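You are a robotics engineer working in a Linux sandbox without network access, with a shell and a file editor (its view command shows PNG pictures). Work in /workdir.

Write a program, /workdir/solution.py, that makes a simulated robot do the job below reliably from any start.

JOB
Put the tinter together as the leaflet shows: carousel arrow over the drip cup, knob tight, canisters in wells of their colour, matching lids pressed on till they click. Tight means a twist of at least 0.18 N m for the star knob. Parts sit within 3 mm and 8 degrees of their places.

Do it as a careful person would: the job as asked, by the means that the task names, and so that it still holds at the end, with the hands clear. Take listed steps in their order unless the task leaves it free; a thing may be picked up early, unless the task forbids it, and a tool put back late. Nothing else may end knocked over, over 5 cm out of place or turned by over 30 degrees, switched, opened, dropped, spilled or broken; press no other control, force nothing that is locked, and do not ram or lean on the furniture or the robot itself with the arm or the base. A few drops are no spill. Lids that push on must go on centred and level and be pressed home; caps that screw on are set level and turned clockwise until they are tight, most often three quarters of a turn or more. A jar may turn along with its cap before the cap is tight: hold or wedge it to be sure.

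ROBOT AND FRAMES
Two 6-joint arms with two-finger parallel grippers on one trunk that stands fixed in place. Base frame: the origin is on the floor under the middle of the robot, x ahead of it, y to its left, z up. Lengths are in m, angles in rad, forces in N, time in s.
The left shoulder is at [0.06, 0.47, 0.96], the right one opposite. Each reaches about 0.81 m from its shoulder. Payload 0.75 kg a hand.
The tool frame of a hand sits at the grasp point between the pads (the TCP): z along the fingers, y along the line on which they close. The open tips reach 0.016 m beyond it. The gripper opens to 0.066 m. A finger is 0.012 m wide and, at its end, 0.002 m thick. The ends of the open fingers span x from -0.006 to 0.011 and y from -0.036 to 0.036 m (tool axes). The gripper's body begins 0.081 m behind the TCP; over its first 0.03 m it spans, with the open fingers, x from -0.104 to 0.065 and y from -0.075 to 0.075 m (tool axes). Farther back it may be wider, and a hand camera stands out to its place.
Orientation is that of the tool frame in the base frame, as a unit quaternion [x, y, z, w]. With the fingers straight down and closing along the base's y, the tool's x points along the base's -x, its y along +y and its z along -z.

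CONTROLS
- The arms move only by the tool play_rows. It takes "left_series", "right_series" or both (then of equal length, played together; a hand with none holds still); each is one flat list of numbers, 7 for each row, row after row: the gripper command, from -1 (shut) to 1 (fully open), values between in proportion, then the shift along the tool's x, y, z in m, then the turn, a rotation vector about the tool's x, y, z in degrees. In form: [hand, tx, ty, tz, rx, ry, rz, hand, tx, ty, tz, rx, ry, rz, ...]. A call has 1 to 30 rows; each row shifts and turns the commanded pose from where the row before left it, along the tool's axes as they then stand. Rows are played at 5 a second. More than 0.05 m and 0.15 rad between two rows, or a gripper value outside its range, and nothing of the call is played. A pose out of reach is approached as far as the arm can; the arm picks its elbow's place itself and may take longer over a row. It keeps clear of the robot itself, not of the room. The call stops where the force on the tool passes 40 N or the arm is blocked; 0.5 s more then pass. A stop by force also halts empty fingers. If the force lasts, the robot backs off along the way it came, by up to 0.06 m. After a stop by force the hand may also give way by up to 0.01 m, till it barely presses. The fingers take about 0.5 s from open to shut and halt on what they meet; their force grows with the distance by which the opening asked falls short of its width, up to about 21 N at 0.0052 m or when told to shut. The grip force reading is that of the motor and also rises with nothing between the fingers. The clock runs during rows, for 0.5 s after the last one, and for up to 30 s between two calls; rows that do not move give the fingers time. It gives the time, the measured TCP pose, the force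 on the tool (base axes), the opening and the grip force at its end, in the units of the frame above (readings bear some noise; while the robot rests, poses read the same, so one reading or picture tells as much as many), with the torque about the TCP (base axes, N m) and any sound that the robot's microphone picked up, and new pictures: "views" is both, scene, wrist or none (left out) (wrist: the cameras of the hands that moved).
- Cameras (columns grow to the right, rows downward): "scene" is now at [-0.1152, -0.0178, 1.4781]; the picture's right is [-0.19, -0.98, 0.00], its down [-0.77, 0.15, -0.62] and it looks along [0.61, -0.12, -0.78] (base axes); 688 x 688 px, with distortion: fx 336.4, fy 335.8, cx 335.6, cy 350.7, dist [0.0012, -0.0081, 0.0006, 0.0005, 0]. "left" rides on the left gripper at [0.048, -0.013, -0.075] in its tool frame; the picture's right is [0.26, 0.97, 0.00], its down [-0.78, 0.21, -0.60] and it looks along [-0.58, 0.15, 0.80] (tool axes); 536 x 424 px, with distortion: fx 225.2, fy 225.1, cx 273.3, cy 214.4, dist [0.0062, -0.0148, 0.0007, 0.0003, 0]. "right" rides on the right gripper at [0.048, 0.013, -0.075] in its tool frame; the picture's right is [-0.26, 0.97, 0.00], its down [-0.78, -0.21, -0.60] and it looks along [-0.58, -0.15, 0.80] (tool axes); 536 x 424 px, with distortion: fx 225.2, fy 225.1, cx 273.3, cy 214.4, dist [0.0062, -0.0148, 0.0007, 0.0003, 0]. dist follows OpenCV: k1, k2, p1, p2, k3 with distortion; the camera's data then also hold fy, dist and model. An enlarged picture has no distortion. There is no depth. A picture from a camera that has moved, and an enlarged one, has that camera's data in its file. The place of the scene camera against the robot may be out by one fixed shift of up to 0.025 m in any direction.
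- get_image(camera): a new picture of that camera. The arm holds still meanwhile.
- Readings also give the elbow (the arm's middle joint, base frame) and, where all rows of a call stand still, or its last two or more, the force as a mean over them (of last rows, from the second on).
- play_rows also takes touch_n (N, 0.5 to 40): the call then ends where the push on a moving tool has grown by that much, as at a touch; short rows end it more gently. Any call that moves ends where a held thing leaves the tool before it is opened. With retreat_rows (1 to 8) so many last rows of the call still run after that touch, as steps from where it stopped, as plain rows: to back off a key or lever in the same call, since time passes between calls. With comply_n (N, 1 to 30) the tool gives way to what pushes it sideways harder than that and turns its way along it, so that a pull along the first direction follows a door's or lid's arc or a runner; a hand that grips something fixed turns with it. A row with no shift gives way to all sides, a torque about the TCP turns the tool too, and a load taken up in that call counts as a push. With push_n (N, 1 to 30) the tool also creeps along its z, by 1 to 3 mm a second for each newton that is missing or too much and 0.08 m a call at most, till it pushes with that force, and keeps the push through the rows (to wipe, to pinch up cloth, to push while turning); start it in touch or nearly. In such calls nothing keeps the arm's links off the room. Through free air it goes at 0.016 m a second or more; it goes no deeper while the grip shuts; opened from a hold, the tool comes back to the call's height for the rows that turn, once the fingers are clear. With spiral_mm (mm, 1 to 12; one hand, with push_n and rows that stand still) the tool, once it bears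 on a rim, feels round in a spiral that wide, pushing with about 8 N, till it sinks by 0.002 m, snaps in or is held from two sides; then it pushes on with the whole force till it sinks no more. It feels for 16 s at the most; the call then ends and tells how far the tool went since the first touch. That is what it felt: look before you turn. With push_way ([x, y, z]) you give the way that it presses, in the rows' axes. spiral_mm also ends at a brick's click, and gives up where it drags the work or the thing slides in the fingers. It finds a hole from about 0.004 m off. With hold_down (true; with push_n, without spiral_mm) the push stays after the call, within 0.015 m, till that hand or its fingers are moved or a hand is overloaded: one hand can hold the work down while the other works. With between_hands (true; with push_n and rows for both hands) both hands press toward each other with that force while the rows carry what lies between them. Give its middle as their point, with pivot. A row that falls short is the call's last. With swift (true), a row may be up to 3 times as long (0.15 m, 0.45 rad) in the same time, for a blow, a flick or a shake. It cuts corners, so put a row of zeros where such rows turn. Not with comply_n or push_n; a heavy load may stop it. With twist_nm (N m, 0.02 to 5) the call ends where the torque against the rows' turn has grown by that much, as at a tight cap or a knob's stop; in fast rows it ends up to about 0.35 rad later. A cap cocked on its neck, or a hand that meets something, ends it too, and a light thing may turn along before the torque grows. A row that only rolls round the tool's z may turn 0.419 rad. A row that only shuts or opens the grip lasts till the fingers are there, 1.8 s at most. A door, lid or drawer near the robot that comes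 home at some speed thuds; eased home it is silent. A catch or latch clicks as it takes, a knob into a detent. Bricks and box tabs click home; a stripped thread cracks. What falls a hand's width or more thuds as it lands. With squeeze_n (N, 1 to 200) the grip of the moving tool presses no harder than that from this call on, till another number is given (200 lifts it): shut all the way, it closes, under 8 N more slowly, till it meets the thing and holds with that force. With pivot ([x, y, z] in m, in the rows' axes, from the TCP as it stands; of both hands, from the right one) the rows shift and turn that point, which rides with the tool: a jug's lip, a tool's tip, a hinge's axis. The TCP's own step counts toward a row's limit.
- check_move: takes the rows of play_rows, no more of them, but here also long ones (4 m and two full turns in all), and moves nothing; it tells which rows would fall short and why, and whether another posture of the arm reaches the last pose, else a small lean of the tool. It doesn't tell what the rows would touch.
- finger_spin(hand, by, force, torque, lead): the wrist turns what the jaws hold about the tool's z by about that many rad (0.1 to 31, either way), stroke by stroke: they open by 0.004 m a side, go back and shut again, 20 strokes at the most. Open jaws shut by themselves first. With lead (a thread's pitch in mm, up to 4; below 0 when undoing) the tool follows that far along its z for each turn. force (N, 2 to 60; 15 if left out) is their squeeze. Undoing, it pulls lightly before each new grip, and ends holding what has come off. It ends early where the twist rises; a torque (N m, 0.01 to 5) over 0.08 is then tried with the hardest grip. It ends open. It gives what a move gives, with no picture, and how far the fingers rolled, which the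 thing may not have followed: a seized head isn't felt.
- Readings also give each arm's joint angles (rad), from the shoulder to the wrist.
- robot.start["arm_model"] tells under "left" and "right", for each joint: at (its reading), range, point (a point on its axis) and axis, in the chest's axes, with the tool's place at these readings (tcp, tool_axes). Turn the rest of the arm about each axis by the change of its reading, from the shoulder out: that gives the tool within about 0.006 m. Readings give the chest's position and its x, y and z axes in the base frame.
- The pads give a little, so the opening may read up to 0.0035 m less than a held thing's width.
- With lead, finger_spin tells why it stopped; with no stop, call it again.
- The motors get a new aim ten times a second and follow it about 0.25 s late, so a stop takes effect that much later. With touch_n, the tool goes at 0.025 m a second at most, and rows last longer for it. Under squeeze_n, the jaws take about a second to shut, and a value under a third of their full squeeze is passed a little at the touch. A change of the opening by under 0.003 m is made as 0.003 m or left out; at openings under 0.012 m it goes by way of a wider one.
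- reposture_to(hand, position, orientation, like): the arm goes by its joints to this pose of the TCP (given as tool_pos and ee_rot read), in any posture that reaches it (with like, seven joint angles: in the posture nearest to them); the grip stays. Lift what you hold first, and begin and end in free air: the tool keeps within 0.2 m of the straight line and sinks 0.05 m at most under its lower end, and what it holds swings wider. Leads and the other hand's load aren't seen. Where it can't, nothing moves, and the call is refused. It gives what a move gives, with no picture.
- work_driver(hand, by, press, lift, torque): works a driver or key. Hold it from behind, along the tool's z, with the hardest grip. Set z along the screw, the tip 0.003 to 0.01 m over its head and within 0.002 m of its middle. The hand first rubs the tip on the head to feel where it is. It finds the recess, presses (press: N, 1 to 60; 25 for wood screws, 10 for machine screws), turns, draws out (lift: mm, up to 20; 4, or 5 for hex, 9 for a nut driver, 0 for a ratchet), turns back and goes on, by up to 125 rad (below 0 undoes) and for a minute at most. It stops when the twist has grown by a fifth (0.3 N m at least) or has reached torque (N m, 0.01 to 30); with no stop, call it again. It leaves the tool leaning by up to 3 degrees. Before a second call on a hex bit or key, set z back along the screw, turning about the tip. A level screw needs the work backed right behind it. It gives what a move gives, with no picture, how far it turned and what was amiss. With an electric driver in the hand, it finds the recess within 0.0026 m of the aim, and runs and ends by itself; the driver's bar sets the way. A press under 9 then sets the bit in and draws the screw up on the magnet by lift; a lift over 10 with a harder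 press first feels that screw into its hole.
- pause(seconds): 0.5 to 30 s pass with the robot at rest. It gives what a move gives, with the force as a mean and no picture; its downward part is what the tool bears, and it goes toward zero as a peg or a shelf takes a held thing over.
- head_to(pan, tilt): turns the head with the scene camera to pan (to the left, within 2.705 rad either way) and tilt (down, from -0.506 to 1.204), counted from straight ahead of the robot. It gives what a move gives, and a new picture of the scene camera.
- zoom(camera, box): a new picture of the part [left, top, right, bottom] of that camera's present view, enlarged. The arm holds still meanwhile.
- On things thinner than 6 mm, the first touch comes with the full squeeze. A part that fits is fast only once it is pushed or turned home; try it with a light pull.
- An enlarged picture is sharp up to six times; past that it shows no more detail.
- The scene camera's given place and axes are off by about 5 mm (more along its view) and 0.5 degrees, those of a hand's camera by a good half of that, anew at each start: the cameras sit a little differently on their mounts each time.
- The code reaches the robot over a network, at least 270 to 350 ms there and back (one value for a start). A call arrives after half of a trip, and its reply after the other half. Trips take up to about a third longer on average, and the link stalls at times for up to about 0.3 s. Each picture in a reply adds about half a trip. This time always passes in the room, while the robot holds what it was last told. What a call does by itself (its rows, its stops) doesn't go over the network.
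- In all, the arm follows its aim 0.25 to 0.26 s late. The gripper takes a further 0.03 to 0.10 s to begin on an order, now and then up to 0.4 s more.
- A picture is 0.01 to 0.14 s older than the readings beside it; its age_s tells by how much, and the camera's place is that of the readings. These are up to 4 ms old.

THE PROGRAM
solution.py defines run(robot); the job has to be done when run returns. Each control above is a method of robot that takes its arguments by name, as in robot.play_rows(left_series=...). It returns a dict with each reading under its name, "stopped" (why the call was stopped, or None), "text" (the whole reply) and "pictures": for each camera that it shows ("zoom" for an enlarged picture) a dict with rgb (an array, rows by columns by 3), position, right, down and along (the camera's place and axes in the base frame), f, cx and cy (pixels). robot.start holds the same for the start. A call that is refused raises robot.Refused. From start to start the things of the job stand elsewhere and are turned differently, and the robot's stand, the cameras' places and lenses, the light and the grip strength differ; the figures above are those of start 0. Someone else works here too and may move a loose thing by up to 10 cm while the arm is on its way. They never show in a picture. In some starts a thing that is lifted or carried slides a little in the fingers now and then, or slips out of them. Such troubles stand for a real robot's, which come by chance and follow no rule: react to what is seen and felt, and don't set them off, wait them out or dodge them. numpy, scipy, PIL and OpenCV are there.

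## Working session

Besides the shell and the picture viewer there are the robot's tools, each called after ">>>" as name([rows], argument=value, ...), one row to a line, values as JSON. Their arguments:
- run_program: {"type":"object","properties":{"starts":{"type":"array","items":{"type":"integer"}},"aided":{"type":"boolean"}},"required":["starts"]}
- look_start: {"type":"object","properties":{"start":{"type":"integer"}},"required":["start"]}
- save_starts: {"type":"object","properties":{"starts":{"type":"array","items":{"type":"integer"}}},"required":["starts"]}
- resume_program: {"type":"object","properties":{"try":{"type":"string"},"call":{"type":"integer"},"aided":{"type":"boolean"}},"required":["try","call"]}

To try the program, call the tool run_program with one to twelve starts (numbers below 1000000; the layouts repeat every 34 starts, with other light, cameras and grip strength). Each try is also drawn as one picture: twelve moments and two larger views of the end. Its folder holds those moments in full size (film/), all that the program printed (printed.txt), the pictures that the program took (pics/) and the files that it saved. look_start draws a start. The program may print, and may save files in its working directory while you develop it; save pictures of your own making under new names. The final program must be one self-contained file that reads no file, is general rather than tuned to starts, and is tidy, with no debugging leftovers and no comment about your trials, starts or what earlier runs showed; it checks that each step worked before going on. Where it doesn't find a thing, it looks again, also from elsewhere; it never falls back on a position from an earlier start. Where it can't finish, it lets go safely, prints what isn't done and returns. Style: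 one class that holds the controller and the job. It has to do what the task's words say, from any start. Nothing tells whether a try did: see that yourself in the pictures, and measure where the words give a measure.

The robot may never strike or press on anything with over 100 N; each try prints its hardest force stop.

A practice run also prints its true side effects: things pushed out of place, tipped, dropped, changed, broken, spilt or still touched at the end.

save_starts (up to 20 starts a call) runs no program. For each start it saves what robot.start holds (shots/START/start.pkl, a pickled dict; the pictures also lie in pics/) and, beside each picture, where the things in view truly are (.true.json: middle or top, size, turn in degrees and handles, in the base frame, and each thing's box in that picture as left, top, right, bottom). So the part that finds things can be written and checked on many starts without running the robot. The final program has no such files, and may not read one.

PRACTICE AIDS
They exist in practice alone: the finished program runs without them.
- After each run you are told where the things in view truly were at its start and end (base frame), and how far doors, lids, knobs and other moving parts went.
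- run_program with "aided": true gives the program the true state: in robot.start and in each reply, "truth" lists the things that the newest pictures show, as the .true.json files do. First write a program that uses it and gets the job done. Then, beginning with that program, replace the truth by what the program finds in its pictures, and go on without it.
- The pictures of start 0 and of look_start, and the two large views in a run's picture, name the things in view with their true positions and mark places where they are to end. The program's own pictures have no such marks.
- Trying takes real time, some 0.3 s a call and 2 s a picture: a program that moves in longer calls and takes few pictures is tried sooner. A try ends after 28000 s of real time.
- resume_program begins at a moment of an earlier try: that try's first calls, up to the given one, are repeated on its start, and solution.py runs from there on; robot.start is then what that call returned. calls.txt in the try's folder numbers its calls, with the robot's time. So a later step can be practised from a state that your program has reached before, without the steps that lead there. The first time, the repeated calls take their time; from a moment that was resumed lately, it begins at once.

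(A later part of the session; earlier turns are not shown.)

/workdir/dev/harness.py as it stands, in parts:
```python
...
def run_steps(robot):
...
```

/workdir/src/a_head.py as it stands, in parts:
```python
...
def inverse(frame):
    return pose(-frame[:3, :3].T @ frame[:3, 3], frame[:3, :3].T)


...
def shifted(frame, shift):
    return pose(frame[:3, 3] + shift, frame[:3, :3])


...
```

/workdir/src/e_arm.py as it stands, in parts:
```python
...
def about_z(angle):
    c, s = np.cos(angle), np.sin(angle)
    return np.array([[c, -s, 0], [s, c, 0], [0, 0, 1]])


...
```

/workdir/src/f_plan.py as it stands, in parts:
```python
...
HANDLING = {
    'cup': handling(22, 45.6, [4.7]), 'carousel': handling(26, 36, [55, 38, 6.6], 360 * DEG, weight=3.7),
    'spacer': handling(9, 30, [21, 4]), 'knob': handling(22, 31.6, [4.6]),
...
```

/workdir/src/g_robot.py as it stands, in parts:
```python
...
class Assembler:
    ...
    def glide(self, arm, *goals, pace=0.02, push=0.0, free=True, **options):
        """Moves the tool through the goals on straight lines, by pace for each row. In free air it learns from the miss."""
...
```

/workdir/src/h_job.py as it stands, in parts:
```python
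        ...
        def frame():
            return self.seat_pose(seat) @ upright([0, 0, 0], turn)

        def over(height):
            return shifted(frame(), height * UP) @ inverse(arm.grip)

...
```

```bash
cd /workdir && cat src/h_job.py; cat dev/harness.py; cat dev/cfg.json
```

```text
    # ---- planning

    def seat_pose(self, seat):
        return seat.local if seat.host is None else seat.host.pose @ seat.local

    def places_for(self, arm, part, seat):
        frame = self.seat_pose(seat)
        others = [thing for thing in self.things if thing is not part]
        return grasps_at(arm, part.kind, frame, seat.mouths[0] + HOVER, others + [body(part.name, frame)])

    def waysides(self, part, near, room):
        """Places with this much room round them where the part can be set down for a while, the nearest first."""
        if part.kind == 'plunger':
            taken = [other.seat.host for other in self.named('plunger') if other.seat]
            return [seat_on(host, 'plunger', wayside=True) for host in self.things if host.kind == 'canister' and host not in taken]
        spots = table_spots(0.02, (0.3, 0.7), (-0.5, 0.45))
        others, chosen = [thing for thing in self.things if thing is not part], []
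        if part.kind != 'carousel':
            others += finished_top(self.named('base')[0])[:1]
        disc = np.array([[radius * np.cos(angle), radius * np.sin(angle), z, 0]
                         for angle in HEADINGS for radius in np.array([0.5, 1]) * footprint(part) for z in (0.005, 0.07)])
        for spot in spots[np.argsort(np.linalg.norm(spots[:, :2] - near[:2], axis=1))]:
            if len(chosen) < 5 and all(np.linalg.norm(spot - other) > 0.05 for other in chosen):
                if gaps_to(others, disc + [*spot, 0])[:-2].min() > room:
                    chosen.append(spot)
        return [Record(wayside=True, host=None, local=upright(spot), mouths=[0.0]) for spot in chosen]

    def moves(self, parts, takes, seat, period):
        """The best move of each arm and part to the seat: (cost, take, put, arm, part, seat)."""
        puts = {arm.name: self.places_for(arm, parts[0], seat) for arm in self.arms}
        return [(*best_pair(ways, puts[arm.name], period), arm, part, seat) for arm, part, ways in takes], puts

    def takes(self, parts):
        return [(arm, part, grasps_at(arm, part.kind, part.pose, LIFT, self.things)) for arm in self.arms for part in parts]

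    def plan(self, parts, seat):
        """The next move toward the seat for one of the parts; to a wayside if no one grasp serves well."""
        period, takes = HANDLING[parts[0].kind].period, self.takes(parts)
        moves, puts = self.moves(parts, takes, seat, period)
        if min(move[0] for move in moves) > 9:
            for wayside in self.waysides(parts[0], np.array([0.3, 0.0]), 0.02):
                tables = self.moves(parts, [], wayside, period)[1]
                for turn in HEADINGS if period else [0]:
                    turned = {name: ways - turn * np.eye(9)[2] for name, ways in tables.items()}
                    onward = min(best_pair(turned[name], puts[name], period)[0] for name in puts)
                    stop = Record(**{**vars(wayside), 'local': wayside.local @ upright([0, 0, 0], turn)})
                    for arm, part, ways in takes:
                        cost, take, put = best_pair(ways, turned[arm.name], period)
                        moves.append((cost + onward + 3, take, put, arm, part, stop))
        return moves

    def plan_strokes(self, knob):
        """The arm, the first grasp and the angle of the best stroke for turning the knob."""
        options = []
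        for arm in self.arms:
            ways = grasps_at(arm, 'knob', knob.pose, LIFT, self.things, np.r_[-LEANS[2:], LEANS[2:]])
            for way in ways:
                last, cost = way, way[0]
                for angle in HEADINGS[1:13]:
                    onward = ways[(ways[:, 1] == way[1]) & (np.abs(wrapped(ways[:, 2] - way[2] + angle)) < DEG)
                                  & (np.abs(ways[:, 3:] - last[3:]).max(1) < 0.45)]
                    if not len(onward):
                        break
                    last, cost = onward[0], max(cost, onward[0, 0])
                    options.append((cost + 8 / angle, arm, way, angle))
        if not options:
            raise RuntimeError('no hand can turn the knob')
        return min(options, key=lambda option: option[0])[1:]

    # ---- taking and putting

    def approach(self, arm, part, tool, like):
        """Brings the open hand down round the part, to the pose that tool() gives, looking on the way."""
        self.park(self.arms[arm is self.arms[0]])
        self.travel(arm, nearest(readings_for(arm, shifted(tool(), LIFT * UP)), like))
        self.set_jaws(arm, HANDLING[part.kind].width + JAW_ROOM)
        for heights in ([0.022], [0.008, 0]):
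            self.look(arm)
            if part.seen > 12 and part.support < 0.15 and not part.seat:
                raise RuntimeError(f'the {part.name} is not where it was')
            self.glide(arm, *(shifted(tool(), height * UP) for height in heights), pace=0.012)

    def take(self, arm, part, way):
        """Grips the part and lifts it."""
        data = HANDLING[part.kind]
        self.approach(arm, part, lambda: part.pose @ grasp_on(part.kind, *way[1:3]), way[3:])
        self.set_jaws(arm, 0, squeeze_n=200)
        self.say('  width %.1f' % (arm.width * 1e3), 'miss', step_between(part.pose @ grasp_on(part.kind, *way[1:3]), arm.tool) * 1e3, int(part.seen), part.support)  # dev
        if abs(arm.width - data.width) > 5 * MM:
            raise RuntimeError(f'the fingers missed the {part.name}')
        grip = inverse(arm.tool) @ part.pose
        point = carry(grip, data.height * UP)
        arm.held, arm.grip = part, nudged(grip, np.array([0, -point[1], 0, 0, 0, 0]))
        home = part.seat or Record(wayside=True, host=None, local=part.pose, mouths=[RACK_DEPTH * (part.kind == 'plunger')])
        arm.home, part.seat = (home, 0, way[3:]), None
        self.look(arm)
        self.glide(arm, shifted(arm.tool, 0.01 * UP), shifted(arm.tool, max(LIFT, home.mouths[0] + HOVER) * UP), pace=0.012)
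        self.look(arm)

    def put(self, arm, seat, turn, like):
        """Brings the held part to the seat and lowers it in, stage by stage; where it catches, it aims anew."""
        part = arm.held

        def frame():
            return self.seat_pose(seat) @ upright([0, 0, 0], turn)

        def over(height):
            return shifted(frame(), height * UP) @ inverse(arm.grip)

        def height():
            return part.pose[2, 3] - frame()[2, 3]

        self.travel(arm, nearest(readings_for(arm, over(seat.mouths[0] + HOVER)), like))
        self.look(arm)
        for mouth in seat.mouths:
            for attempt in range(8):
                self.glide(arm, over(mouth + 6 * MM), pace=8 * MM, free=mouth == seat.mouths[0] and not attempt)
                self.look(arm)
                self.say('  above', mouth * 1e3, step_between(frame(), part.pose) * 1e3)  # dev
                self.glide(arm, over(mouth + 2 * MM), over(mouth - 6 * MM), pace=3 * MM, free=False)
                self.look(arm)
                self.say('  PECK', part.name, mouth * 1e3, attempt, step_between(frame(), part.pose) * 1e3)  # dev
                if height() < max(mouth - 3 * MM, 2 * MM) or part.kind == 'lid' and mouth < 0.01:
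                    break
            else:
                raise RuntimeError(f'the {part.name} does not go into its place')
        for push in (3, 10, 17, 24, 31) if part.kind == 'lid' and seat.host else (3, 6):
            reply = self.glide(arm, over(min(height(), 8 * MM)), over(0), pace=6 * MM, free=False, push=push)
            self.say('  pushed', push, step_between(frame(), part.pose) * 1e3, np.array(reply[arm.name + '_contact_force']), self.heard(reply))  # dev
            self.look(arm)
            self.say('  seen', step_between(frame(), part.pose) * 1e3)  # dev
            if height() < 1.5 * MM and part.kind != 'lid' or 'click' in reply.get('heard', ''):
                break
        self.glide(arm, arm.tool, free=False)
        arm.held, part.seat, part.pose = None, seat if seat.host else None, frame()
        self.set_jaws(arm, HANDLING[part.kind].width + JAW_ROOM)
        self.glide(arm, shifted(arm.tool, 0.01 * UP), shifted(arm.tool, LIFT * UP), pace=0.012)
        self.look(arm, part)
        self.say('  left', step_between(frame(), part.pose) * 1e3, int(part.seen), part.support)  # dev
        part.pose = upright([*part.pose[:2, 3], frame()[2, 3]], yaw_of(part.pose)) if part.kind != 'stirrer' else frame()

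    def make(self, moves):
        """Makes the cheapest of the moves; returns the part."""
        cost, take, put, arm, part, seat = min(moves, key=lambda move: move[0], default=(np.inf,) * 6)
        if cost == np.inf:
            raise RuntimeError('no hand can bring the part to its place')
        self.say(part.name, arm.name, 'lean/heading', take[1:3] / DEG, put[2] / DEG, 'cost', take[0], put[0], seat.local[:3, 3] * 1e3 if seat.wayside else 'final')  # dev
        self.take(arm, part, take)
        self.put(arm, seat, put[2] - take[2], put[3:])
        return part

    def tighten(self, knob):
        """Turns the knob clockwise, stroke by stroke, till the pads slip on it at well over the twist that is asked."""
        arm, way, angle = self.plan_strokes(knob)
        self.say('strokes', arm.name, way[1:3] / DEG, angle / DEG, way[0], way[3:])  # dev
        axes, spacer = knob.pose[:3, :3], self.named('spacer')[0]

        def grasp(turn=0.0):
            return pose(knob.pose[:3, 3], axes) @ grasp_on('knob', way[1], way[2] - turn)

        def gap():
            return knob.pose[2, 3] - spacer.pose[2, 3] - 2 * spacer.shape.half[2]

        self.approach(arm, knob, grasp, way[3:])
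        turns, twists = np.linspace(0, angle, int(angle / 0.12) + 2), []
        while len(twists) < 5 or min(twists[-2:]) < np.median(twists) + 0.18:
            if len(twists) * angle > 20 * np.pi:
                raise RuntimeError('the knob does not get tight')
            self.set_jaws(arm, 0, squeeze_n=20)
            if abs(arm.width - HANDLING['knob'].width) > 5 * MM:
                raise RuntimeError('the fingers missed the knob')
            reply = self.glide(arm, *map(grasp, turns[1:]), free=False, push=1)
            twists.append(reply[arm.name + '_wrist_torque'][2])
            self.say('stroke', len(twists), arm.width * 1e3, reply[arm.name + '_grasp_force'], step_between(grasp(angle), arm.tool) * 1e3, 'T', np.array(reply[arm.name + '_wrist_torque']) * 100, self.heard(reply))  # dev
            knob.pose = shifted(knob.pose, -min(angle / (2 * np.pi) * KNOB_PITCH, gap()) * UP)
            self.set_jaws(arm, 40 * MM)
            self.glide(arm, *map(grasp, turns[-2::-1]))
        self.glide(arm, shifted(arm.tool, 0.015 * UP), pace=0.012)
        self.look(arm, knob)
        self.say('  gap', gap() * 1e3, int(knob.seen), knob.support)  # dev
        self.glide(arm, shifted(arm.tool, 0.03 * UP), pace=0.012)
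        knob.pose = shifted(knob.pose, -gap() * UP)
        knob.tight = True

    # ---- the job

    def in_the_way(self):
        """A loose part that the finished carousel would hit or leave out of reach, if there is one."""
        top = finished_top(self.named('base')[0])
        for part in self.things:
            gap = np.linalg.norm(part.pose[:2, 3] - top[0].pose[:2, 3]) - footprint(top[0]) - footprint(part)
            if part.kind in HANDLING and part.kind not in ('carousel', 'plunger') and not part.seat and gap < 0.06:
                costs = [grasps_at(arm, part.kind, part.pose, LIFT, self.things + top)[:, 0].min(initial=99) for arm in self.arms]
                if gap < 0.012 or min(costs) > 3:
                    return part
        return None

    def advance(self, name, host):
        """Makes one move toward having a part of this name fitted to the host."""
        if name == 'carousel' and (part := self.in_the_way()):
            takes = self.takes([part])
            self.make([move for wayside in self.waysides(part, part.pose[:3, 3], 0.045)
                       for move in self.moves([part], takes, wayside, None)[0]])
        elif name == 'knob' and self.fitted(name, host):
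            self.tighten(self.named(name)[0])
        else:
            parts = [part for part in self.named(name) if not part.seat or part.seat.wayside]
            if not parts:
                raise RuntimeError(f'the {name} is not to be seen')
            self.make(self.plan(parts, seat_on(host, name)))

    def fitted(self, name, host):
        return any(part.seat and part.seat.host is host and not part.seat.wayside for part in self.named(name))

    def done(self, name, host):
        return self.fitted(name, host) and (name != 'knob' or self.named(name)[0].tight)

    def withdraw(self):
        """After a mishap: puts back what is held, lifts the hands clear and maps the table anew."""
        for arm in self.arms:
            if arm.held:
                rise = HANDLING[arm.held.kind].mouths[0] + HOVER
                self.swing(arm, self.raised(arm, arm.joints, rise))
                self.put(arm, *arm.home)
            elif not arm.parked:
                self.set_jaws(arm, arm.width + 10 * MM)
                self.swing(arm, self.raised(arm, arm.joints, LIFT))
        self.survey()

    def fit_part(self, name, host):
        """Fits one part of this name to the host, trying again after a mishap."""
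        for _ in range(8):
            try:
                self.advance(name, host)
            except RuntimeError as mishap:
                self.say('MISHAP', mishap)  # dev
                self.withdraw()
            if self.done(name, host) or name == 'knob' and self.cfg.get('loose') and self.fitted(name, host):
                return
        raise RuntimeError(f'the {name} could not be fitted')

    def prepare(self):
        self.survey()
        for arm in self.arms:
            self.find_camera(arm)

    def steps(self):
        """The leaflet's steps in order: a part's name and the name of what it goes on."""
        steps = [('cup', 'base'), ('carousel', 'base'), ('spacer', 'carousel'), ('knob', 'base')]
        steps += [(paint + ' canister', 'carousel') for paint in WELL_ANGLES]
        for name in ('stirrer', '{} lid', 'plunger'):
            steps += [(name.format(paint), paint + ' canister') for paint in WELL_ANGLES]
        return steps
exec(open('/workdir/tools/lib.py').read())
import io, traceback, copyreg
class _P(pickle.Pickler):
    def persistent_id(self,o):
        for n,s in SHAPES.items():
            if o is s: return n
        return None
class _U(pickle.Unpickler):
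    def persistent_load(self,p): return SHAPES[p]
def dump(o,path):
    with open(path,'wb') as f: _P(f).dump(o)
def undump(path):
    with open(path,'rb') as f: return _U(f).load()
class Proxy:
    def __init__(s,r): s.r=r; s.start=r.start; s.Refused=r.Refused; s.n=0; s.last=r.start; s.log=[]
    def __getattr__(s,k):
        f=getattr(s.r,k)
        def g(**a):
            s.n+=1
            try: r=f(**a)
            except s.Refused as e:
                with open('trace.txt','a') as o: print('   REFUSED',k,{x:np.round(y,3).tolist() if isinstance(y,list) else y for x,y in a.items()},file=o)
                raise
            if 'time_s' in r: s.last=r
            s.log.append((s.n,k,a,{x:y for x,y in r.items() if x!='pictures'})); return r
        return g
def fmt(x):
    if isinstance(x,np.ndarray): return '['+' '.join('%.1f'%v if abs(v)>=1 or True else '%.2f'%v for v in x.ravel())+']'
    if isinstance(x,(float,np.floating)): return '%.2f'%x
    return str(x)
class Dev(Assembler):
    nlook=0; traces=None; pictures=True
    def say(s,*a):
        with open('trace.txt','a') as f: print('%d t%.0f'%(s.robot.n,s.robot.last['time_s']),*map(fmt,a),file=f)
        if a[0] in ('MISHAP','STOP','refused'): print('%d t%.0f'%(s.robot.n,s.robot.last['time_s']),*[fmt(x)[:90] for x in a],flush=True)
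    def heard(s,reply): return reply.get('heard') or ''
    def truth(s,n): return [(t['centre'],t['yaw']) for t in s.robot.last.get('truth',[]) if n in t['name']]
    def trace(s,tag,arm,q,way,free,goal):
        s.traces=(s.traces or [])+[(s.robot.n,arm.name,q,arm.joints,way,free,arm.bias,arm.held and arm.held.kind,step_between(goal,arm.tool))]
    def shown(s,tag,view,cam):
        save([overlay(view,cam,s.things,1)],'%s_%d.jpg'%(tag,s.robot.n),1)
    def looked(s,arm,views,before,cam,slid):
        low=[(t.name,int(t.seen),round(float(t.support),2)) for t in s.things if t.seen>=20 and t.support<.45 and t.kind!='leaflet' and t is not arm.held]
        h=arm.held
        s.say('    look',step_between(before,cam)*1e3,*(('held',int(h.seen),h.support,slid*1e3) if h else ()),low or '')
        if s.pictures: save([overlay(v,cam,s.things,2 if k==0 else 1) for k,v in enumerate(views)],'look_%d.jpg'%s.robot.n,len(views))
    def checkpoint(s,step):
        st={k:v for k,v in vars(s).items() if k not in('robot','traces')}
        dump((step,st,{k:v for k,v in s.robot.start.items()}),'state_%d.pkl'%s.robot.n); s.say('== checkpoint',step)
def begin(robot):
    P=Proxy(robot); cfg=json.load(open('/workdir/dev/cfg.json'))
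    if robot.start['time_s']>0:
        step,st,start=undump('/workdir/runs/%s/state_%d.pkl'%(cfg['try'],cfg['call']))
        job=Dev.__new__(Dev); vars(job).update(st); job.robot=P; P.n=cfg['call']; P.start=start
    else:
        job=Dev(P); step=None
    job.cfg=cfg
    return job,step,cfg
def finish(job):
    job.checkpoint(99)
    pickle.dump((job.robot.log,job.traces),open('log.pkl','wb'))
def run_steps(robot):
    job,step,cfg=begin(robot)
    try:
        if step is None: job.prepare(); step=0
        for k,(name,host) in enumerate(job.steps()):
            if step<=k<cfg['until'] and k not in cfg.get('skip',[]):
                job.checkpoint(k); job.fit_part(name,job.named(host)[0])
        job.checkpoint(cfg['until'])
    except Exception: traceback.print_exc(file=__import__('sys').stdout)
    finish(job)
{"until":20}
```

View /workdir/start0/pics/000_scene.png

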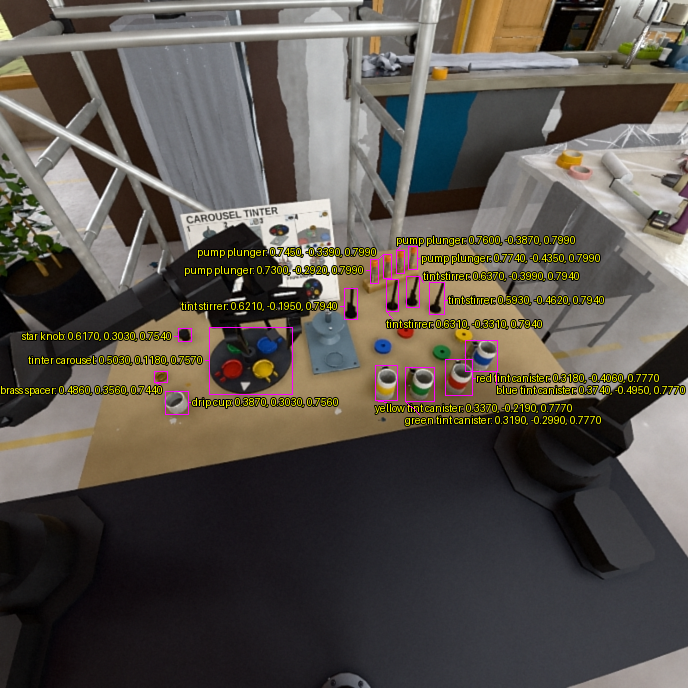

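```bash
cd /workdir; cat tools/lib.py; ls runs; ls runs/019_start139 | head -20; cat dev/show.py
```

```text
import glob, json, pickle, os, time
from PIL import Image
_src=''.join(open(_f).read() for _f in sorted(glob.glob('/workdir/src/[a-y]_*.py')))
import linecache; linecache.cache['all.py']=(len(_src),None,_src.splitlines(True),'all.py')
exec(compile(_src,'all.py','exec'), globals())
np.set_printoptions(precision=4,suppress=True,linewidth=200)
def load(path):
    p=json.load(open(path+'.json'))
    p={k:(np.array(v) if isinstance(v,list) else v) for k,v in p.items()}
    p['rgb']=np.array(Image.open(path+'.png').convert('RGB'))
    return p
def overlay(view,camera,bodies,sc=2,reach=2):
    im=cv2.resize(np.clip(view.rgb,0,255).astype(np.uint8),None,fx=sc,fy=sc,interpolation=cv2.INTER_CUBIC)
    cs,_=cv2.findContours(cv2.resize(view.blind,None,fx=sc,fy=sc,interpolation=cv2.INTER_NEAREST),cv2.RETR_LIST,cv2.CHAIN_APPROX_SIMPLE)
    cv2.drawContours(im,cs,-1,(90,90,160),1)
    e=visible_edges(view,camera,bodies,range(len(bodies)))
    if len(e.owner):
        g,l=match_edges(view,e,reach)
        for p,gg,ll in zip(e.pixels,g,l):
            c=(0,255,0) if (abs(gg)<1 and ll>0.25) else ((255,0,255) if ll<=0.25 else (0,255,255))
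            cv2.circle(im,tuple((((p+0.5)*sc-0.5)*16).astype(int)),14,c,-1,cv2.LINE_AA,4)
    return im
def save(ims,path,cols=2):
    h=max(i.shape[0] for i in ims); w=max(i.shape[1] for i in ims)
    W=np.zeros((h*((len(ims)+cols-1)//cols),w*cols,3),np.uint8)
    for k,i in enumerate(ims): W[k//cols*h:k//cols*h+i.shape[0],k%cols*w:k%cols*w+i.shape[1]]=i
    Image.fromarray(W).save(path)
def truth_bodies(things):
    out=[]
    for t in things:
        n=t['name']; c=np.array(t['centre']); yaw=t['yaw']*DEG; z=t['foot_top_z'][0]
        name={'drip cup':'cup','tinter carousel':'carousel','brass spacer':'spacer','tint stirrer':'stirrer','pump plunger':'plunger','star knob':'knob'}.get(n) or n.replace(' tint','').replace(' canister lid',' lid')
        if name.endswith('canister'): c=c-0.0115*np.array([np.cos(yaw),np.sin(yaw),0])
        if name=='carousel': yaw+=np.pi/2
        out.append(body(name,upright([c[0],c[1],z],yaw)))
    return out
003_start0
004_start0
005_start14
005_start6
006_start40
006_start6
007_start1
007_start2
008_start102
008_start103
008_start104
009_start105
009_start106
009_start107
009_start109
009_start110
009_start111
009_start112
009_start113
010_start105
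011_start105
012_start105
012_start139
013_start102
013_start105
014_start105
015_start105
016_start105
017_start105
018_start102
018_start105
019_start105
019_start139
calls.txt
film
film.png
log.pkl
look_101.jpg
look_103.jpg
look_105.jpg
look_107.jpg
look_109.jpg
look_111.jpg
look_113.jpg
look_117.jpg
look_12.jpg
look_122.jpg
look_124.jpg
look_127.jpg
look_129.jpg
look_131.jpg
look_133.jpg
look_135.jpg
import pickle,sys,numpy as np
log,tr=pickle.load(open('/workdir/runs/%s/log.pkl'%sys.argv[1],'rb'))
a,b=int(sys.argv[2]),int(sys.argv[3])
for n,k,args,r in log:
    if a<=n<=b:
        h=args.get('hand') or args.get('camera') or ('left' if 'left_series' in args else 'right')
        if k in('get_image','zoom') or h=='scene': continue
        print(n,k,h,'t%.1f'%r['time_s'],r[h+'_tool_pos'],'w',r[h+'_gripper_width'],'g',r[h+'_grasp_force'],'F',r[h+'_contact_force'],'T',r[h+'_wrist_torque'],'q',r[h+'_joint angles'] if '-q' in sys.argv else '',r['stopped'] or '',[ (x,y) for x,y in r.items() if 'sound' in x or 'hear' in x] or '')
        if '-t' in sys.argv: print(r['text'])
```

```bash
cd /workdir && python - <<'E'
import re
p='src/f_plan.py'; s=open(p).read()
s=s.replace("[55, 38, 6.6]","[55, 36, 6.6]")
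open(p,'w').write(s)
p='src/h_job.py'; s=open(p).read()
s=s.replace("""        def over(height):
            return shifted(frame(), height * UP) @ inverse(arm.grip)
""","""        def over(height, aside=0.0):
            return shifted(frame(), height * UP + aside) @ inverse(arm.grip)
""")
s=s.replace("""            for attempt in range(8):
                self.glide(arm, over(mouth + 6 * MM), pace=8 * MM, free=mouth == seat.mouths[0] and not attempt)
""","""            for attempt in range(13):
                aside = about_z(2.4 * attempt)[0] * 0.7 * MM * np.sqrt(max(attempt - 1, 0))
                self.glide(arm, over(mouth + 6 * MM, aside), pace=8 * MM, free=mouth == seat.mouths[0] and not attempt)
""")
s=s.replace("self.glide(arm, over(mouth + 2 * MM), over(mouth - 6 * MM), pace=3 * MM, free=False)","self.glide(arm, over(mouth + 2 * MM, aside), over(mouth - 6 * MM, aside), pace=3 * MM, free=False)")
s=s.replace("squeeze_n=20)","squeeze_n=25)")
open(p,'w').write(s)
E
cat > solution.py <<'E'
exec(open('/workdir/dev/harness.py').read())
def run(robot): run_steps(robot)
E
echo '{"until":20,"loose":true}' > dev/cfg.json; grep -n "lift\|held" runs/019_start139/trace.txt | sed -n 1,5p; grep -n "0.18" runs/019_start139/trace.txt | head
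```

```text
11:17 t31     look [-0.3 -0.1 0.3 -0.2 -1.5 -0.4] held 169 0.83 [0.3 -0.1 0.3 1.8 -0.8 13.3] 
12:19 t33     look [0.2 0.2 0.3 0.2 -1.3 0.4] held 171 0.83 [0.1 0.0 0.0 1.1 -1.3 0.5] 
13:21 t35     look [0.0 0.2 -0.0 0.3 0.1 0.1] held 170 0.85 [-0.1 0.0 0.0 1.0 1.0 -1.0] 
14:23 t38     look [-0.4 -0.2 -0.3 -0.0 0.8 -0.0] held 172 0.84 [0.0 -0.0 -0.0 -0.5 -0.5 0.9] 
16:25 t40     look [0.0 0.0 0.1 -0.7 -1.0 -0.2] held 169 0.84 [0.0 0.1 -0.1 0.3 0.3 -1.4] [('red canister', 29, 0.45)]
273:367 t443     look [-0.1 -0.1 0.1 0.2 0.1 -0.2] held 143 0.18 [-0.1 0.1 0.2 -0.8 1.6 -2.1] 
```

>>> run_program(starts=[102,104])

```text
start 102: the program ran to its end; ended at 310 s after 187 calls; force stops 6, the hardest at 45 N; side effects: ct carousel is still touched; picture: runs/020_start102/film.png
truly, at the start (base frame, m): drip cup middle [0.387, 0.303, 0.756], turned -68.0 degrees; tinter carousel middle [0.503, 0.118, 0.757], turned -101.0 degrees; brass spacer middle [0.486, 0.356, 0.744], turned -81.0 degrees; red tint canister middle [0.318, -0.406, 0.777], turned -16.0 degrees; tint stirrer middle [0.621, -0.195, 0.794], turned 35.0 degrees; pump plunger middle [0.73, -0.292, 0.799], turned -73.0 degrees; yellow tint canister middle [0.337, -0.219, 0.777], turned -9.0 degrees; tint stirrer middle [0.631, -0.331, 0.794], turned -8.0 degrees; pump plunger middle [0.745, -0.339, 0.799], turned -73.0 degrees; blue tint canister middle [0.374, -0.495, 0.777], turned 27.0 degrees; tint stirrer middle [0.637, -0.399, 0.794], turned 5.0 degrees; pump plunger middle [0.76, -0.387, 0.799], turned -73.0 degrees; green tint canister middle [0.319, -0.299, 0.777], turned 23.0 degrees; tint stirrer middle [0.593, -0.462, 0.794], turned -10.0 degrees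; pump plunger middle [0.774, -0.435, 0.799], turned -73.0 degrees; star knob middle [0.617, 0.303, 0.754], turned -74.0 degrees
truly, at the end (base frame, m): drip cup middle [0.45, -0.109, 0.764], turned -59.0 degrees; tinter carousel middle [0.504, 0.099, 0.758], turned -96.0 degrees; brass spacer middle [0.486, 0.356, 0.744], turned -81.0 degrees; red tint canister middle [0.318, -0.406, 0.777], turned -16.0 degrees; tint stirrer middle [0.332, 0.031, 0.794], turned 90.0 degrees; pump plunger middle [0.73, -0.292, 0.799], turned -73.0 degrees; yellow tint canister middle [0.337, -0.219, 0.777], turned -9.0 degrees; tint stirrer middle [0.631, -0.331, 0.794], turned -8.0 degrees; pump plunger middle [0.745, -0.339, 0.799], turned -73.0 degrees; blue tint canister middle [0.374, -0.495, 0.777], turned 27.0 degrees; tint stirrer middle [0.637, -0.399, 0.794], turned 5.0 degrees; pump plunger middle [0.76, -0.387, 0.799], turned -73.0 degrees; green tint canister middle [0.319, -0.299, 0.777], turned 23.0 degrees; tint stirrer middle [0.593, -0.462, 0.794], turned -10.0 degrees; pump plunger middle [0.774, -0.435, 0.799], turned -73.0 degrees; red canister lid middle [0.512, -0.335, 0.748], turned -81.0 degrees
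20 t34 refused [2.4 2.2 25.0 21.4 4.4 5.3] [10.3 9.2 8.6 28.4 -6.9 5.0]
81 t132 STOP stopped in row 17 (left hand): the force on the tool passed its limit at 40 N (the reading
85 t140 STOP stopped in row 17 (left hand): the force on the tool passed its limit at 40 N (the reading
89 t148 STOP stopped in row 20 (left hand): the force on the tool passed its limit at 40 N (the reading
93 t156 STOP stopped in row 20 (left hand): the force on the tool passed its limit at 40 N (the reading
95 t159 STOP stopped in row 7 (left hand): the force on the tool passed its limit at 45 N (the readings
97 t164 STOP stopped in row 19 (left hand): the force on the tool passed its limit at 40 N (the reading
130 t242 MISHAP the carousel does not go into its place
Traceback (most recent call last):
  File "all.py", line 1396, in fit_part
    self.advance(name, host)
    ~~~~~~~~~~~~^^^^^^^^^^^^
  File "all.py", line 1372, in advance
    self.make(self.plan(parts, seat_on(host, name)))
    ~~~~~~~~~^^^^^^^^^^^^^^^^^^^^^^^^^^^^^^^^^^^^^^^
  File "all.py", line 1311, in make
    self.put(arm, seat, put[2] - take[2], put[3:])
    ~~~~~~~~^^^^^^^^^^^^^^^^^^^^^^^^^^^^^^^^^^^^^^
  File "all.py", line 1288, in put
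    raise RuntimeError(f'the {part.name} does not go into its place')
RuntimeError: the carousel does not go into its place

During handling of the above exception, another exception occurred:

Traceback (most recent call last):
  File "<string>", line 68, in run_steps
  File "all.py", line 1399, in fit_part
    self.withdraw()
    ~~~~~~~~~~~~~^^
  File "all.py", line 1386, in withdraw
    self.put(arm, *arm.home)
    ~~~~~~~~^^^^^^^^^^^^^^^^
  File "all.py", line 1288, in put
    raise RuntimeError(f'the {part.name} does not go into its place')
RuntimeError: the carousel does not go into its place

start 104: the program ran to its end; ended at 1071 s after 710 calls; force stops 0; side effects: none; picture: runs/020_start104/film.png
truly, at the start (base frame, m): drip cup middle [0.418, 0.337, 0.756], turned -120.0 degrees; tinter carousel middle [0.499, 0.152, 0.757], turned -93.0 degrees; brass spacer middle [0.518, 0.356, 0.744], turned -63.0 degrees; red tint canister middle [0.425, -0.408, 0.777], turned -31.0 degrees; tint stirrer middle [0.605, -0.231, 0.794], turned 19.0 degrees; pump plunger middle [0.771, -0.27, 0.799], turned -106.0 degrees; yellow tint canister middle [0.389, -0.243, 0.777], turned 30.0 degrees; tint stirrer middle [0.639, -0.347, 0.794], turned 6.0 degrees; pump plunger middle [0.757, -0.318, 0.799], turned -106.0 degrees; blue tint canister middle [0.314, -0.383, 0.777], turned -15.0 degrees; tint stirrer middle [0.601, -0.412, 0.794], turned 13.0 degrees; pump plunger middle [0.743, -0.366, 0.799], turned -106.0 degrees; green tint canister middle [0.412, -0.329, 0.777], turned 0.0 degrees; tint stirrer middle [0.643, -0.496, 0.794], turned 0.0 degrees; pump plunger middle [0.729, -0.414, 0.799], turned -106.0 degrees; star knob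 middle [0.692, 0.327, 0.754], turned -110.0 degrees
truly, at the end (base frame, m): drip cup middle [0.45, -0.111, 0.764], turned -124.0 degrees; tinter carousel middle [0.54, -0.11, 0.827], turned -91.0 degrees; brass spacer middle [0.54, -0.11, 0.848], turned -131.0 degrees; red tint canister middle [0.491, -0.059, 0.853], turned 133.0 degrees; tint stirrer middle [0.497, -0.152, 0.874], turned 35.0 degrees; pump plunger middle [0.471, -0.177, 0.873], turned -78.0 degrees; yellow tint canister middle [0.489, -0.16, 0.853], turned -137.0 degrees; tint stirrer middle [0.582, -0.153, 0.874], turned 26.0 degrees; pump plunger middle [0.607, -0.178, 0.873], turned -72.0 degrees; blue tint canister middle [0.59, -0.16, 0.853], turned -46.0 degrees; tint stirrer middle [0.499, -0.066, 0.874], turned 45.0 degrees; pump plunger middle [0.474, -0.041, 0.873], turned -108.0 degrees; green tint canister middle [0.591, -0.06, 0.853], turned 44.0 degrees; tint stirrer middle [0.583, -0.067, 0.874], turned 25.0 degrees; pump plunger middle [0.609, -0.042, 0.873], turned -84.0 degrees; star knob middle [0.54, -0.11, 0.874], turned 149.0 degrees
12 t26 MISHAP the cup is not where it was
29 t49 refused [-0.5 3.1 23.2 -14.0 -4.5 -23.5] [10.4 8.9 9.0 -2.9 6.7 -26.8]
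```

View /workdir/runs/020_start104/film.png

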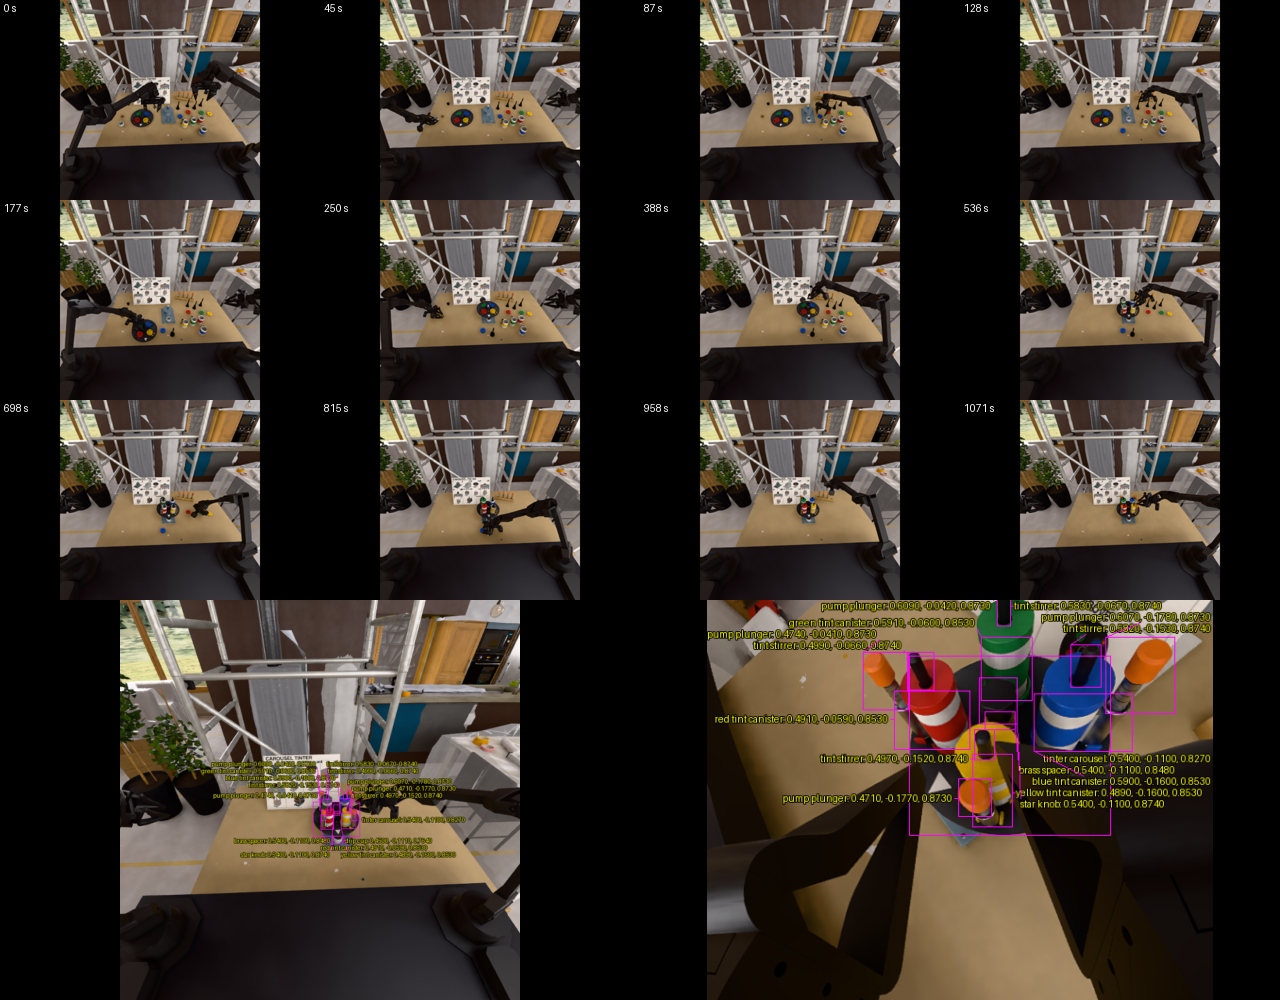

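```bash
cd /workdir && awk '/checkpoint 12/{f=1} f' runs/020_start104/trace.txt | grep -v "  look" | cut -c1-170 | head -120; head -30 runs/020_start104/trace.txt | cut -c1-200
```

```text
458 t684 == checkpoint 12
458 t684 green lid right lean/heading [30.0 340.0] 330.00 cost 1.49 2.67 final
458 t684   travel 0.04 0
466 t698   width 46.2 miss [0.3 -0.3 -0.3 -1.0 -0.8 -5.6] 82 0.71
469 t700   travel 0.04 0.08
475 t709   above 44.00 [-0.4 0.6 50.8 -0.7 0.8 0.2]
477 t712   PECK green lid 44.00 0 [0.6 1.1 38.8 0.8 -0.7 -1.1]
479 t715   above 6.00 [0.3 1.5 13.9 3.1 0.1 2.6]
481 t719   PECK green lid 6.00 0 [2.3 0.7 6.7 1.5 -11.5 -1.9]
482 t722   pushed 3 [2.4 0.6 6.3 2.5 -15.6 4.7] [-3.4 -2.6 8.8] 
483 t722   seen [2.2 0.6 6.6 1.7 -14.1 5.5]
484 t725   pushed 10 [0.8 0.4 2.7 3.6 -7.6 2.2] [1.3 1.4 10.8] 
485 t725   seen [0.6 0.1 2.8 2.8 -5.1 2.0]
486 t727   pushed 17 [0.3 -0.0 2.9 -0.6 -1.4 -3.2] [1.3 0.8 12.4] 
487 t727   seen [0.4 0.1 2.9 -0.8 -0.2 -1.4]
488 t730   pushed 24 [0.6 -0.0 0.8 -1.5 -2.8 2.7] [1.2 1.6 19.4] snap
489 t730   seen [0.1 0.0 1.6 -2.0 -0.9 3.3]
490 t733   pushed 31 [0.0 0.1 1.4 -1.0 -0.4 -0.9] [1.4 2.1 22.9] 
491 t733   seen [-0.1 0.1 1.7 -1.7 3.8 -0.2]
495 t738   left [-0.2 0.3 1.8 2.1 -2.1 0.4] 54 0.89
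495 t738 == checkpoint 13
495 t738 red lid right lean/heading [30.0 20.0] 210.00 cost 2.00 2.04 final
495 t738   travel 0.04 0.08
504 t755   width 46.5 miss [2.8 1.4 0.5 5.7 -8.9 0.7] 82 0.79
507 t758   travel 0.08 0.13
513 t767   above 44.00 [-0.1 1.6 53.0 2.8 -9.1 -7.3]
515 t771   PECK red lid 44.00 0 [-0.7 1.1 39.3 -1.0 -2.2 5.5]
517 t774   above 6.00 [0.8 0.1 12.0 0.2 -7.2 -3.1]
519 t777   PECK red lid 6.00 0 [1.9 0.6 6.7 0.4 -13.5 1.9]
520 t780   pushed 3 [2.2 0.5 6.6 -1.8 -17.1 1.7] [0.2 2.9 10.7] 
521 t780   seen [1.8 0.7 6.7 -1.7 -16.6 3.9]
522 t783   pushed 10 [1.5 0.7 6.6 -0.6 -14.8 8.1] [0.4 3.1 14.4] 
523 t783   seen [0.1 0.2 3.6 -3.5 -9.8 7.2]
524 t786   pushed 17 [-1.1 0.0 -1.2 -6.7 5.0 1.5] [-1.6 -0.4 12.8] 
525 t786   seen [0.1 0.2 1.7 -3.8 1.6 3.8]
526 t788   pushed 24 [-0.1 0.4 1.6 3.1 -3.3 -0.4] [1.1 0.5 19.4] 
527 t788   seen [-0.3 0.2 2.0 3.3 -1.7 1.2]
528 t791   pushed 31 [-0.1 0.4 1.6 6.3 -2.0 -2.1] [-0.8 -0.6 24.2] 
529 t791   seen [-0.0 0.3 2.0 5.9 -3.0 -1.5]
533 t797   left [-0.3 -0.2 2.6 3.1 -2.0 -2.4] 53 1.00
533 t797 == checkpoint 14
533 t797 blue lid right lean/heading [30.0 60.0] 130.00 cost 2.12 2.35 final
533 t797   travel 0 0.04
541 t815   width 46.9 miss [0.3 0.6 0.6 1.3 -2.0 2.1] 79 0.81
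544 t818   travel 0.13 0.08
550 t827   above 44.00 [0.4 -1.4 47.5 -5.2 -2.5 -2.0]
552 t830   PECK blue lid 44.00 0 [0.5 0.3 39.3 1.8 -6.3 -2.4]
554 t833   above 6.00 [1.0 0.5 13.9 -0.7 -6.4 0.1]
556 t837   PECK blue lid 6.00 0 [-0.0 0.8 3.8 7.3 -3.8 -3.1]
557 t839   pushed 3 [0.1 0.3 3.3 4.6 -1.7 0.3] [-5.5 -2.3 4.6] 
558 t839   seen [0.1 0.4 3.5 2.9 -0.7 -0.2]
559 t842   pushed 10 [0.6 0.7 3.3 2.9 -3.4 -0.9] [2.0 -0.3 10.6] 
560 t842   seen [0.4 0.5 3.4 2.4 -3.0 -2.4]
561 t845   pushed 17 [-0.0 -0.2 2.1 1.0 -1.6 -2.1] [2.3 0.9 15.6] snap
562 t845   seen [-0.0 0.0 2.3 -0.2 -2.2 -2.5]
563 t847   pushed 24 [0.2 -0.0 1.9 2.7 -2.6 -1.1] [-3.7 -1.6 17.6] 
564 t847   seen [-0.0 0.0 2.2 0.8 -3.1 -1.0]
565 t850   pushed 31 [0.3 0.1 -0.3 -0.9 -1.4 -1.9] [-0.4 0.0 23.8] 
566 t850   seen [0.1 0.3 1.2 1.1 -2.8 -3.0]
570 t856   left [0.3 -0.2 2.6 1.7 2.0 1.0] 49 0.96
570 t856 == checkpoint 15
570 t856 yellow lid right lean/heading [30.0 90.0] 200.00 cost 1.32 1.96 final
570 t856   travel 0 0.04
578 t872   width 45.5 miss [3.0 -2.1 1.0 -3.3 -9.5 -0.8] 83 0.72
581 t875   travel 0 0.04
586 t882   above 44.00 [-0.8 1.7 51.2 0.1 -2.8 4.6]
588 t885   PECK yellow lid 44.00 0 [-0.1 0.9 37.7 1.8 -1.4 3.8]
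590 t888   above 6.00 [-0.8 0.8 11.0 3.8 3.4 10.4]
592 t892   PECK yellow lid 6.00 0 [2.4 2.5 7.0 12.2 -3.7 -2.8]
593 t894   pushed 3 [2.1 2.4 6.8 17.2 -10.5 -2.5] [-0.6 -1.0 12.2] 
594 t894   seen [2.1 2.1 7.1 14.8 -9.0 -2.8]
595 t897   pushed 10 [0.6 3.4 6.8 15.1 -7.1 0.6] [1.1 0.7 12.9] 
596 t897   seen [0.6 3.4 6.8 11.6 -5.0 3.5]
597 t900   pushed 17 [0.5 2.3 6.5 11.4 -6.2 -2.6] [-0.1 -0.2 16.2] 
598 t900   seen [0.7 2.6 6.6 9.3 -3.2 -3.3]
599 t903   pushed 24 [-0.7 3.0 5.9 14.9 0.3 -3.3] [0.9 -0.3 23.8] 
600 t903   seen [0.2 3.0 6.1 12.7 3.2 -1.8]
601 t906   pushed 31 [1.1 0.1 2.7 6.9 -4.3 3.1] [0.2 -0.5 26.2] 
602 t906   seen [0.5 -0.0 2.7 6.1 -3.1 -1.8]
606 t912   left [1.0 0.6 3.7 -0.2 5.7 -1.2] 52 0.96
606 t912 == checkpoint 16
606 t912 plunger right lean/heading [40.0 50.0] 0.00 cost 1.33 4.45 final
606 t912   travel 0.04 0
614 t924   width 17.5 miss [1.2 -0.6 -0.2 -0.4 -4.6 -0.5] 15 0.80
617 t927   travel 0.08 0.04
623 t935   above 55.00 [0.9 -0.0 60.6 0.2 -1.1 -0.9]
625 t938   PECK plunger 55.00 0 [0.5 -0.3 49.5 -4.5 0.0 2.8]
626 t942   pushed 3 [-0.2 0.2 2.0 -3.4 1.3 2.1] [0.9 0.2 8.3] 
627 t942   seen [0.1 0.0 2.5 -4.6 1.6 2.1]
628 t944   pushed 6 [-0.4 -0.5 3.3 -4.2 -0.9 4.5] [-1.1 -0.6 16.4] 
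629 t944   seen [-0.3 -0.4 3.6 -4.8 -0.0 4.3]
633 t950   left [0.2 0.1 0.0 -1.4 4.7 0.0] 10 0.80
633 t950 == checkpoint 17
633 t950 plunger right lean/heading [40.0 10.0] 210.00 cost 1.55 1.77 final
633 t950   travel 0.04 0.04
642 t966   width 17.5 miss [0.6 -0.3 0.9 0.1 -8.2 -0.9] 16 0.94
645 t969   travel 0.08 0.13
651 t978   above 55.00 [-2.1 1.7 62.1 0.9 4.5 0.9]
653 t981   PECK plunger 55.00 0 [-1.6 1.9 49.8 5.8 0.6 5.2]
654 t985   pushed 3 [-0.9 0.6 2.1 3.8 -3.2 -3.0] [-1.4 -0.3 3.2] 
655 t985   seen [-0.9 0.9 2.0 4.8 -1.6 -1.8]
656 t988   pushed 6 [-0.2 1.1 1.8 2.5 -3.0 3.8] [0.1 2.5 8.8] 
657 t988   seen [-0.4 1.0 2.0 3.8 -1.4 3.8]
661 t993   left [0.3 0.2 0.4 -5.4 1.4 -1.1] 11 0.91
661 t993 == checkpoint 18
661 t993 plunger right lean/heading [40.0 50.0] 110.00 cost 1.53 2.19 final
661 t993   travel 0.08 0.04
670 t1009   width 17.5 miss [-0.1 -0.3 0.6 3.3 -2.3 -0.2] 15 0.87
673 t1012   travel 0 0
677 t1016   above 55.00 [0.6 1.0 63.6 -2.4 0.7 -0.8]
679 t1020   PECK plunger 55.00 0 [1.5 -0.7 49.9 -0.6 -0.2 -0.3]
680 t1024   pushed 3 [0.7 -1.0 0.7 -2.9 4.7 7.9] [-0.1 -1.3 5.1] 
681 t1024   seen [0.8 -0.5 0.9 -1.1 4.6 7.6]
685 t1029   left [0.2 0.0 0.1 1.9 6.3 0.0] 11 0.91
685 t1029 == checkpoint 19
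685 t1029 plunger right lean/heading [50.0 50.0] 200.00 cost 2.06 2.22 final
685 t1029   travel 0.04 0
693 t1044   width 17.5 miss [1.2 0.1 1.8 1.8 -1.3 0.0] 19 0.95
696 t1047   travel 0.08 0.13
702 t1057   above 55.00 [1.8 0.6 61.9 -0.0 -1.8 1.5]
0 t0   travel 0 0
1 t3   travel 0 0
6 t5 mount left [1.2 1.7 3.0 0.8 0.9 -0.7] 0.60
7 t5     look [1.2 -14.9 -2.2 -26.2 45.9 27.4] [('base', 92, 0.42)]
8 t5 mount right [-3.8 1.9 0.9 -2.4 -0.8 0.8] 0.37
9 t5     look [5.9 -18.1 -1.3 42.4 53.8 -24.5] 
9 t5 == checkpoint 0
9 t5 cup left lean/heading [40.0 280.0] 320.00 cost 1.23 2.02 final
9 t5   travel 0 0
12 t26     look [7.6 -2.5 2.0 -13.3 -17.4 -14.9] [('cup', 107, 0.0)]
12 t26 MISHAP the cup is not where it was
14 t29   travel 0 0
18 t32   survey carousel 494 0.77 0.50 [0.5 -0.2 0.0 0.0 0.0 0.5]
18 t32   survey base 254 0.75 0.61 [-0.1 0.1 0.0 0.0 0.0 -1.5]
18 t32   survey leaflet 129 0.42 0.29 [0.0 0.0 0.0 0.0 0.0 -0.3]
18 t32   survey green canister 100 0.83 0.47 [-0.0 0.1 0.0 0.0 0.0 5.9]
18 t32   survey red canister 81 0.95 0.62 [-0.1 -0.2 0.0 0.0 0.0 -0.8]
18 t32   survey blue canister 100 0.83 0.53 [0.3 0.1 0.0 0.0 0.0 8.4]
18 t32   survey yellow canister 102 0.84 0.56 [0.0 0.1 0.0 0.0 0.0 2.4]
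18 t32   survey green lid 53 0.77 0.53 [0.3 0.1 0.0 0.0 0.0 0.0]
18 t32   survey red lid 54 0.94 0.72 [0.1 -0.1 0.0 0.0 0.0 -0.0]
18 t32   survey blue lid 52 0.92 0.62 [-0.1 0.0 0.0 0.0 0.0 0.0]
18 t32   survey yellow lid 49 0.73 0.60 [0.2 -0.1 0.0 0.0 0.0 -0.0]
18 t32   survey cup 74 0.00 0.00 [0.0 0.0 0.0 0.0 0.0 0.0]
18 t32   survey stirrer 51 1.00 0.46 [0.0 -0.2 0.0 0.0 0.0 -1.8]
18 t32   survey stirrer 49 1.00 0.44 [0.2 -0.1 0.0 0.0 0.0 -0.3]
18 t32   survey stirrer 49 1.00 0.43 [-0.0 0.0 0.0 0.0 0.0 0.5]
18 t32   survey stirrer 50 1.00 0.40 [-0.1 -0.0 0.0 0.0 0.0 0.1]
18 t32   survey plunger 36 0.92 0.56 [0.1 -0.1 0.0 0.0 0.0 0.0]
18 t32   survey plunger 36 0.89 0.59 [0.2 -0.1 0.0 0.0 0.0 0.0]
```

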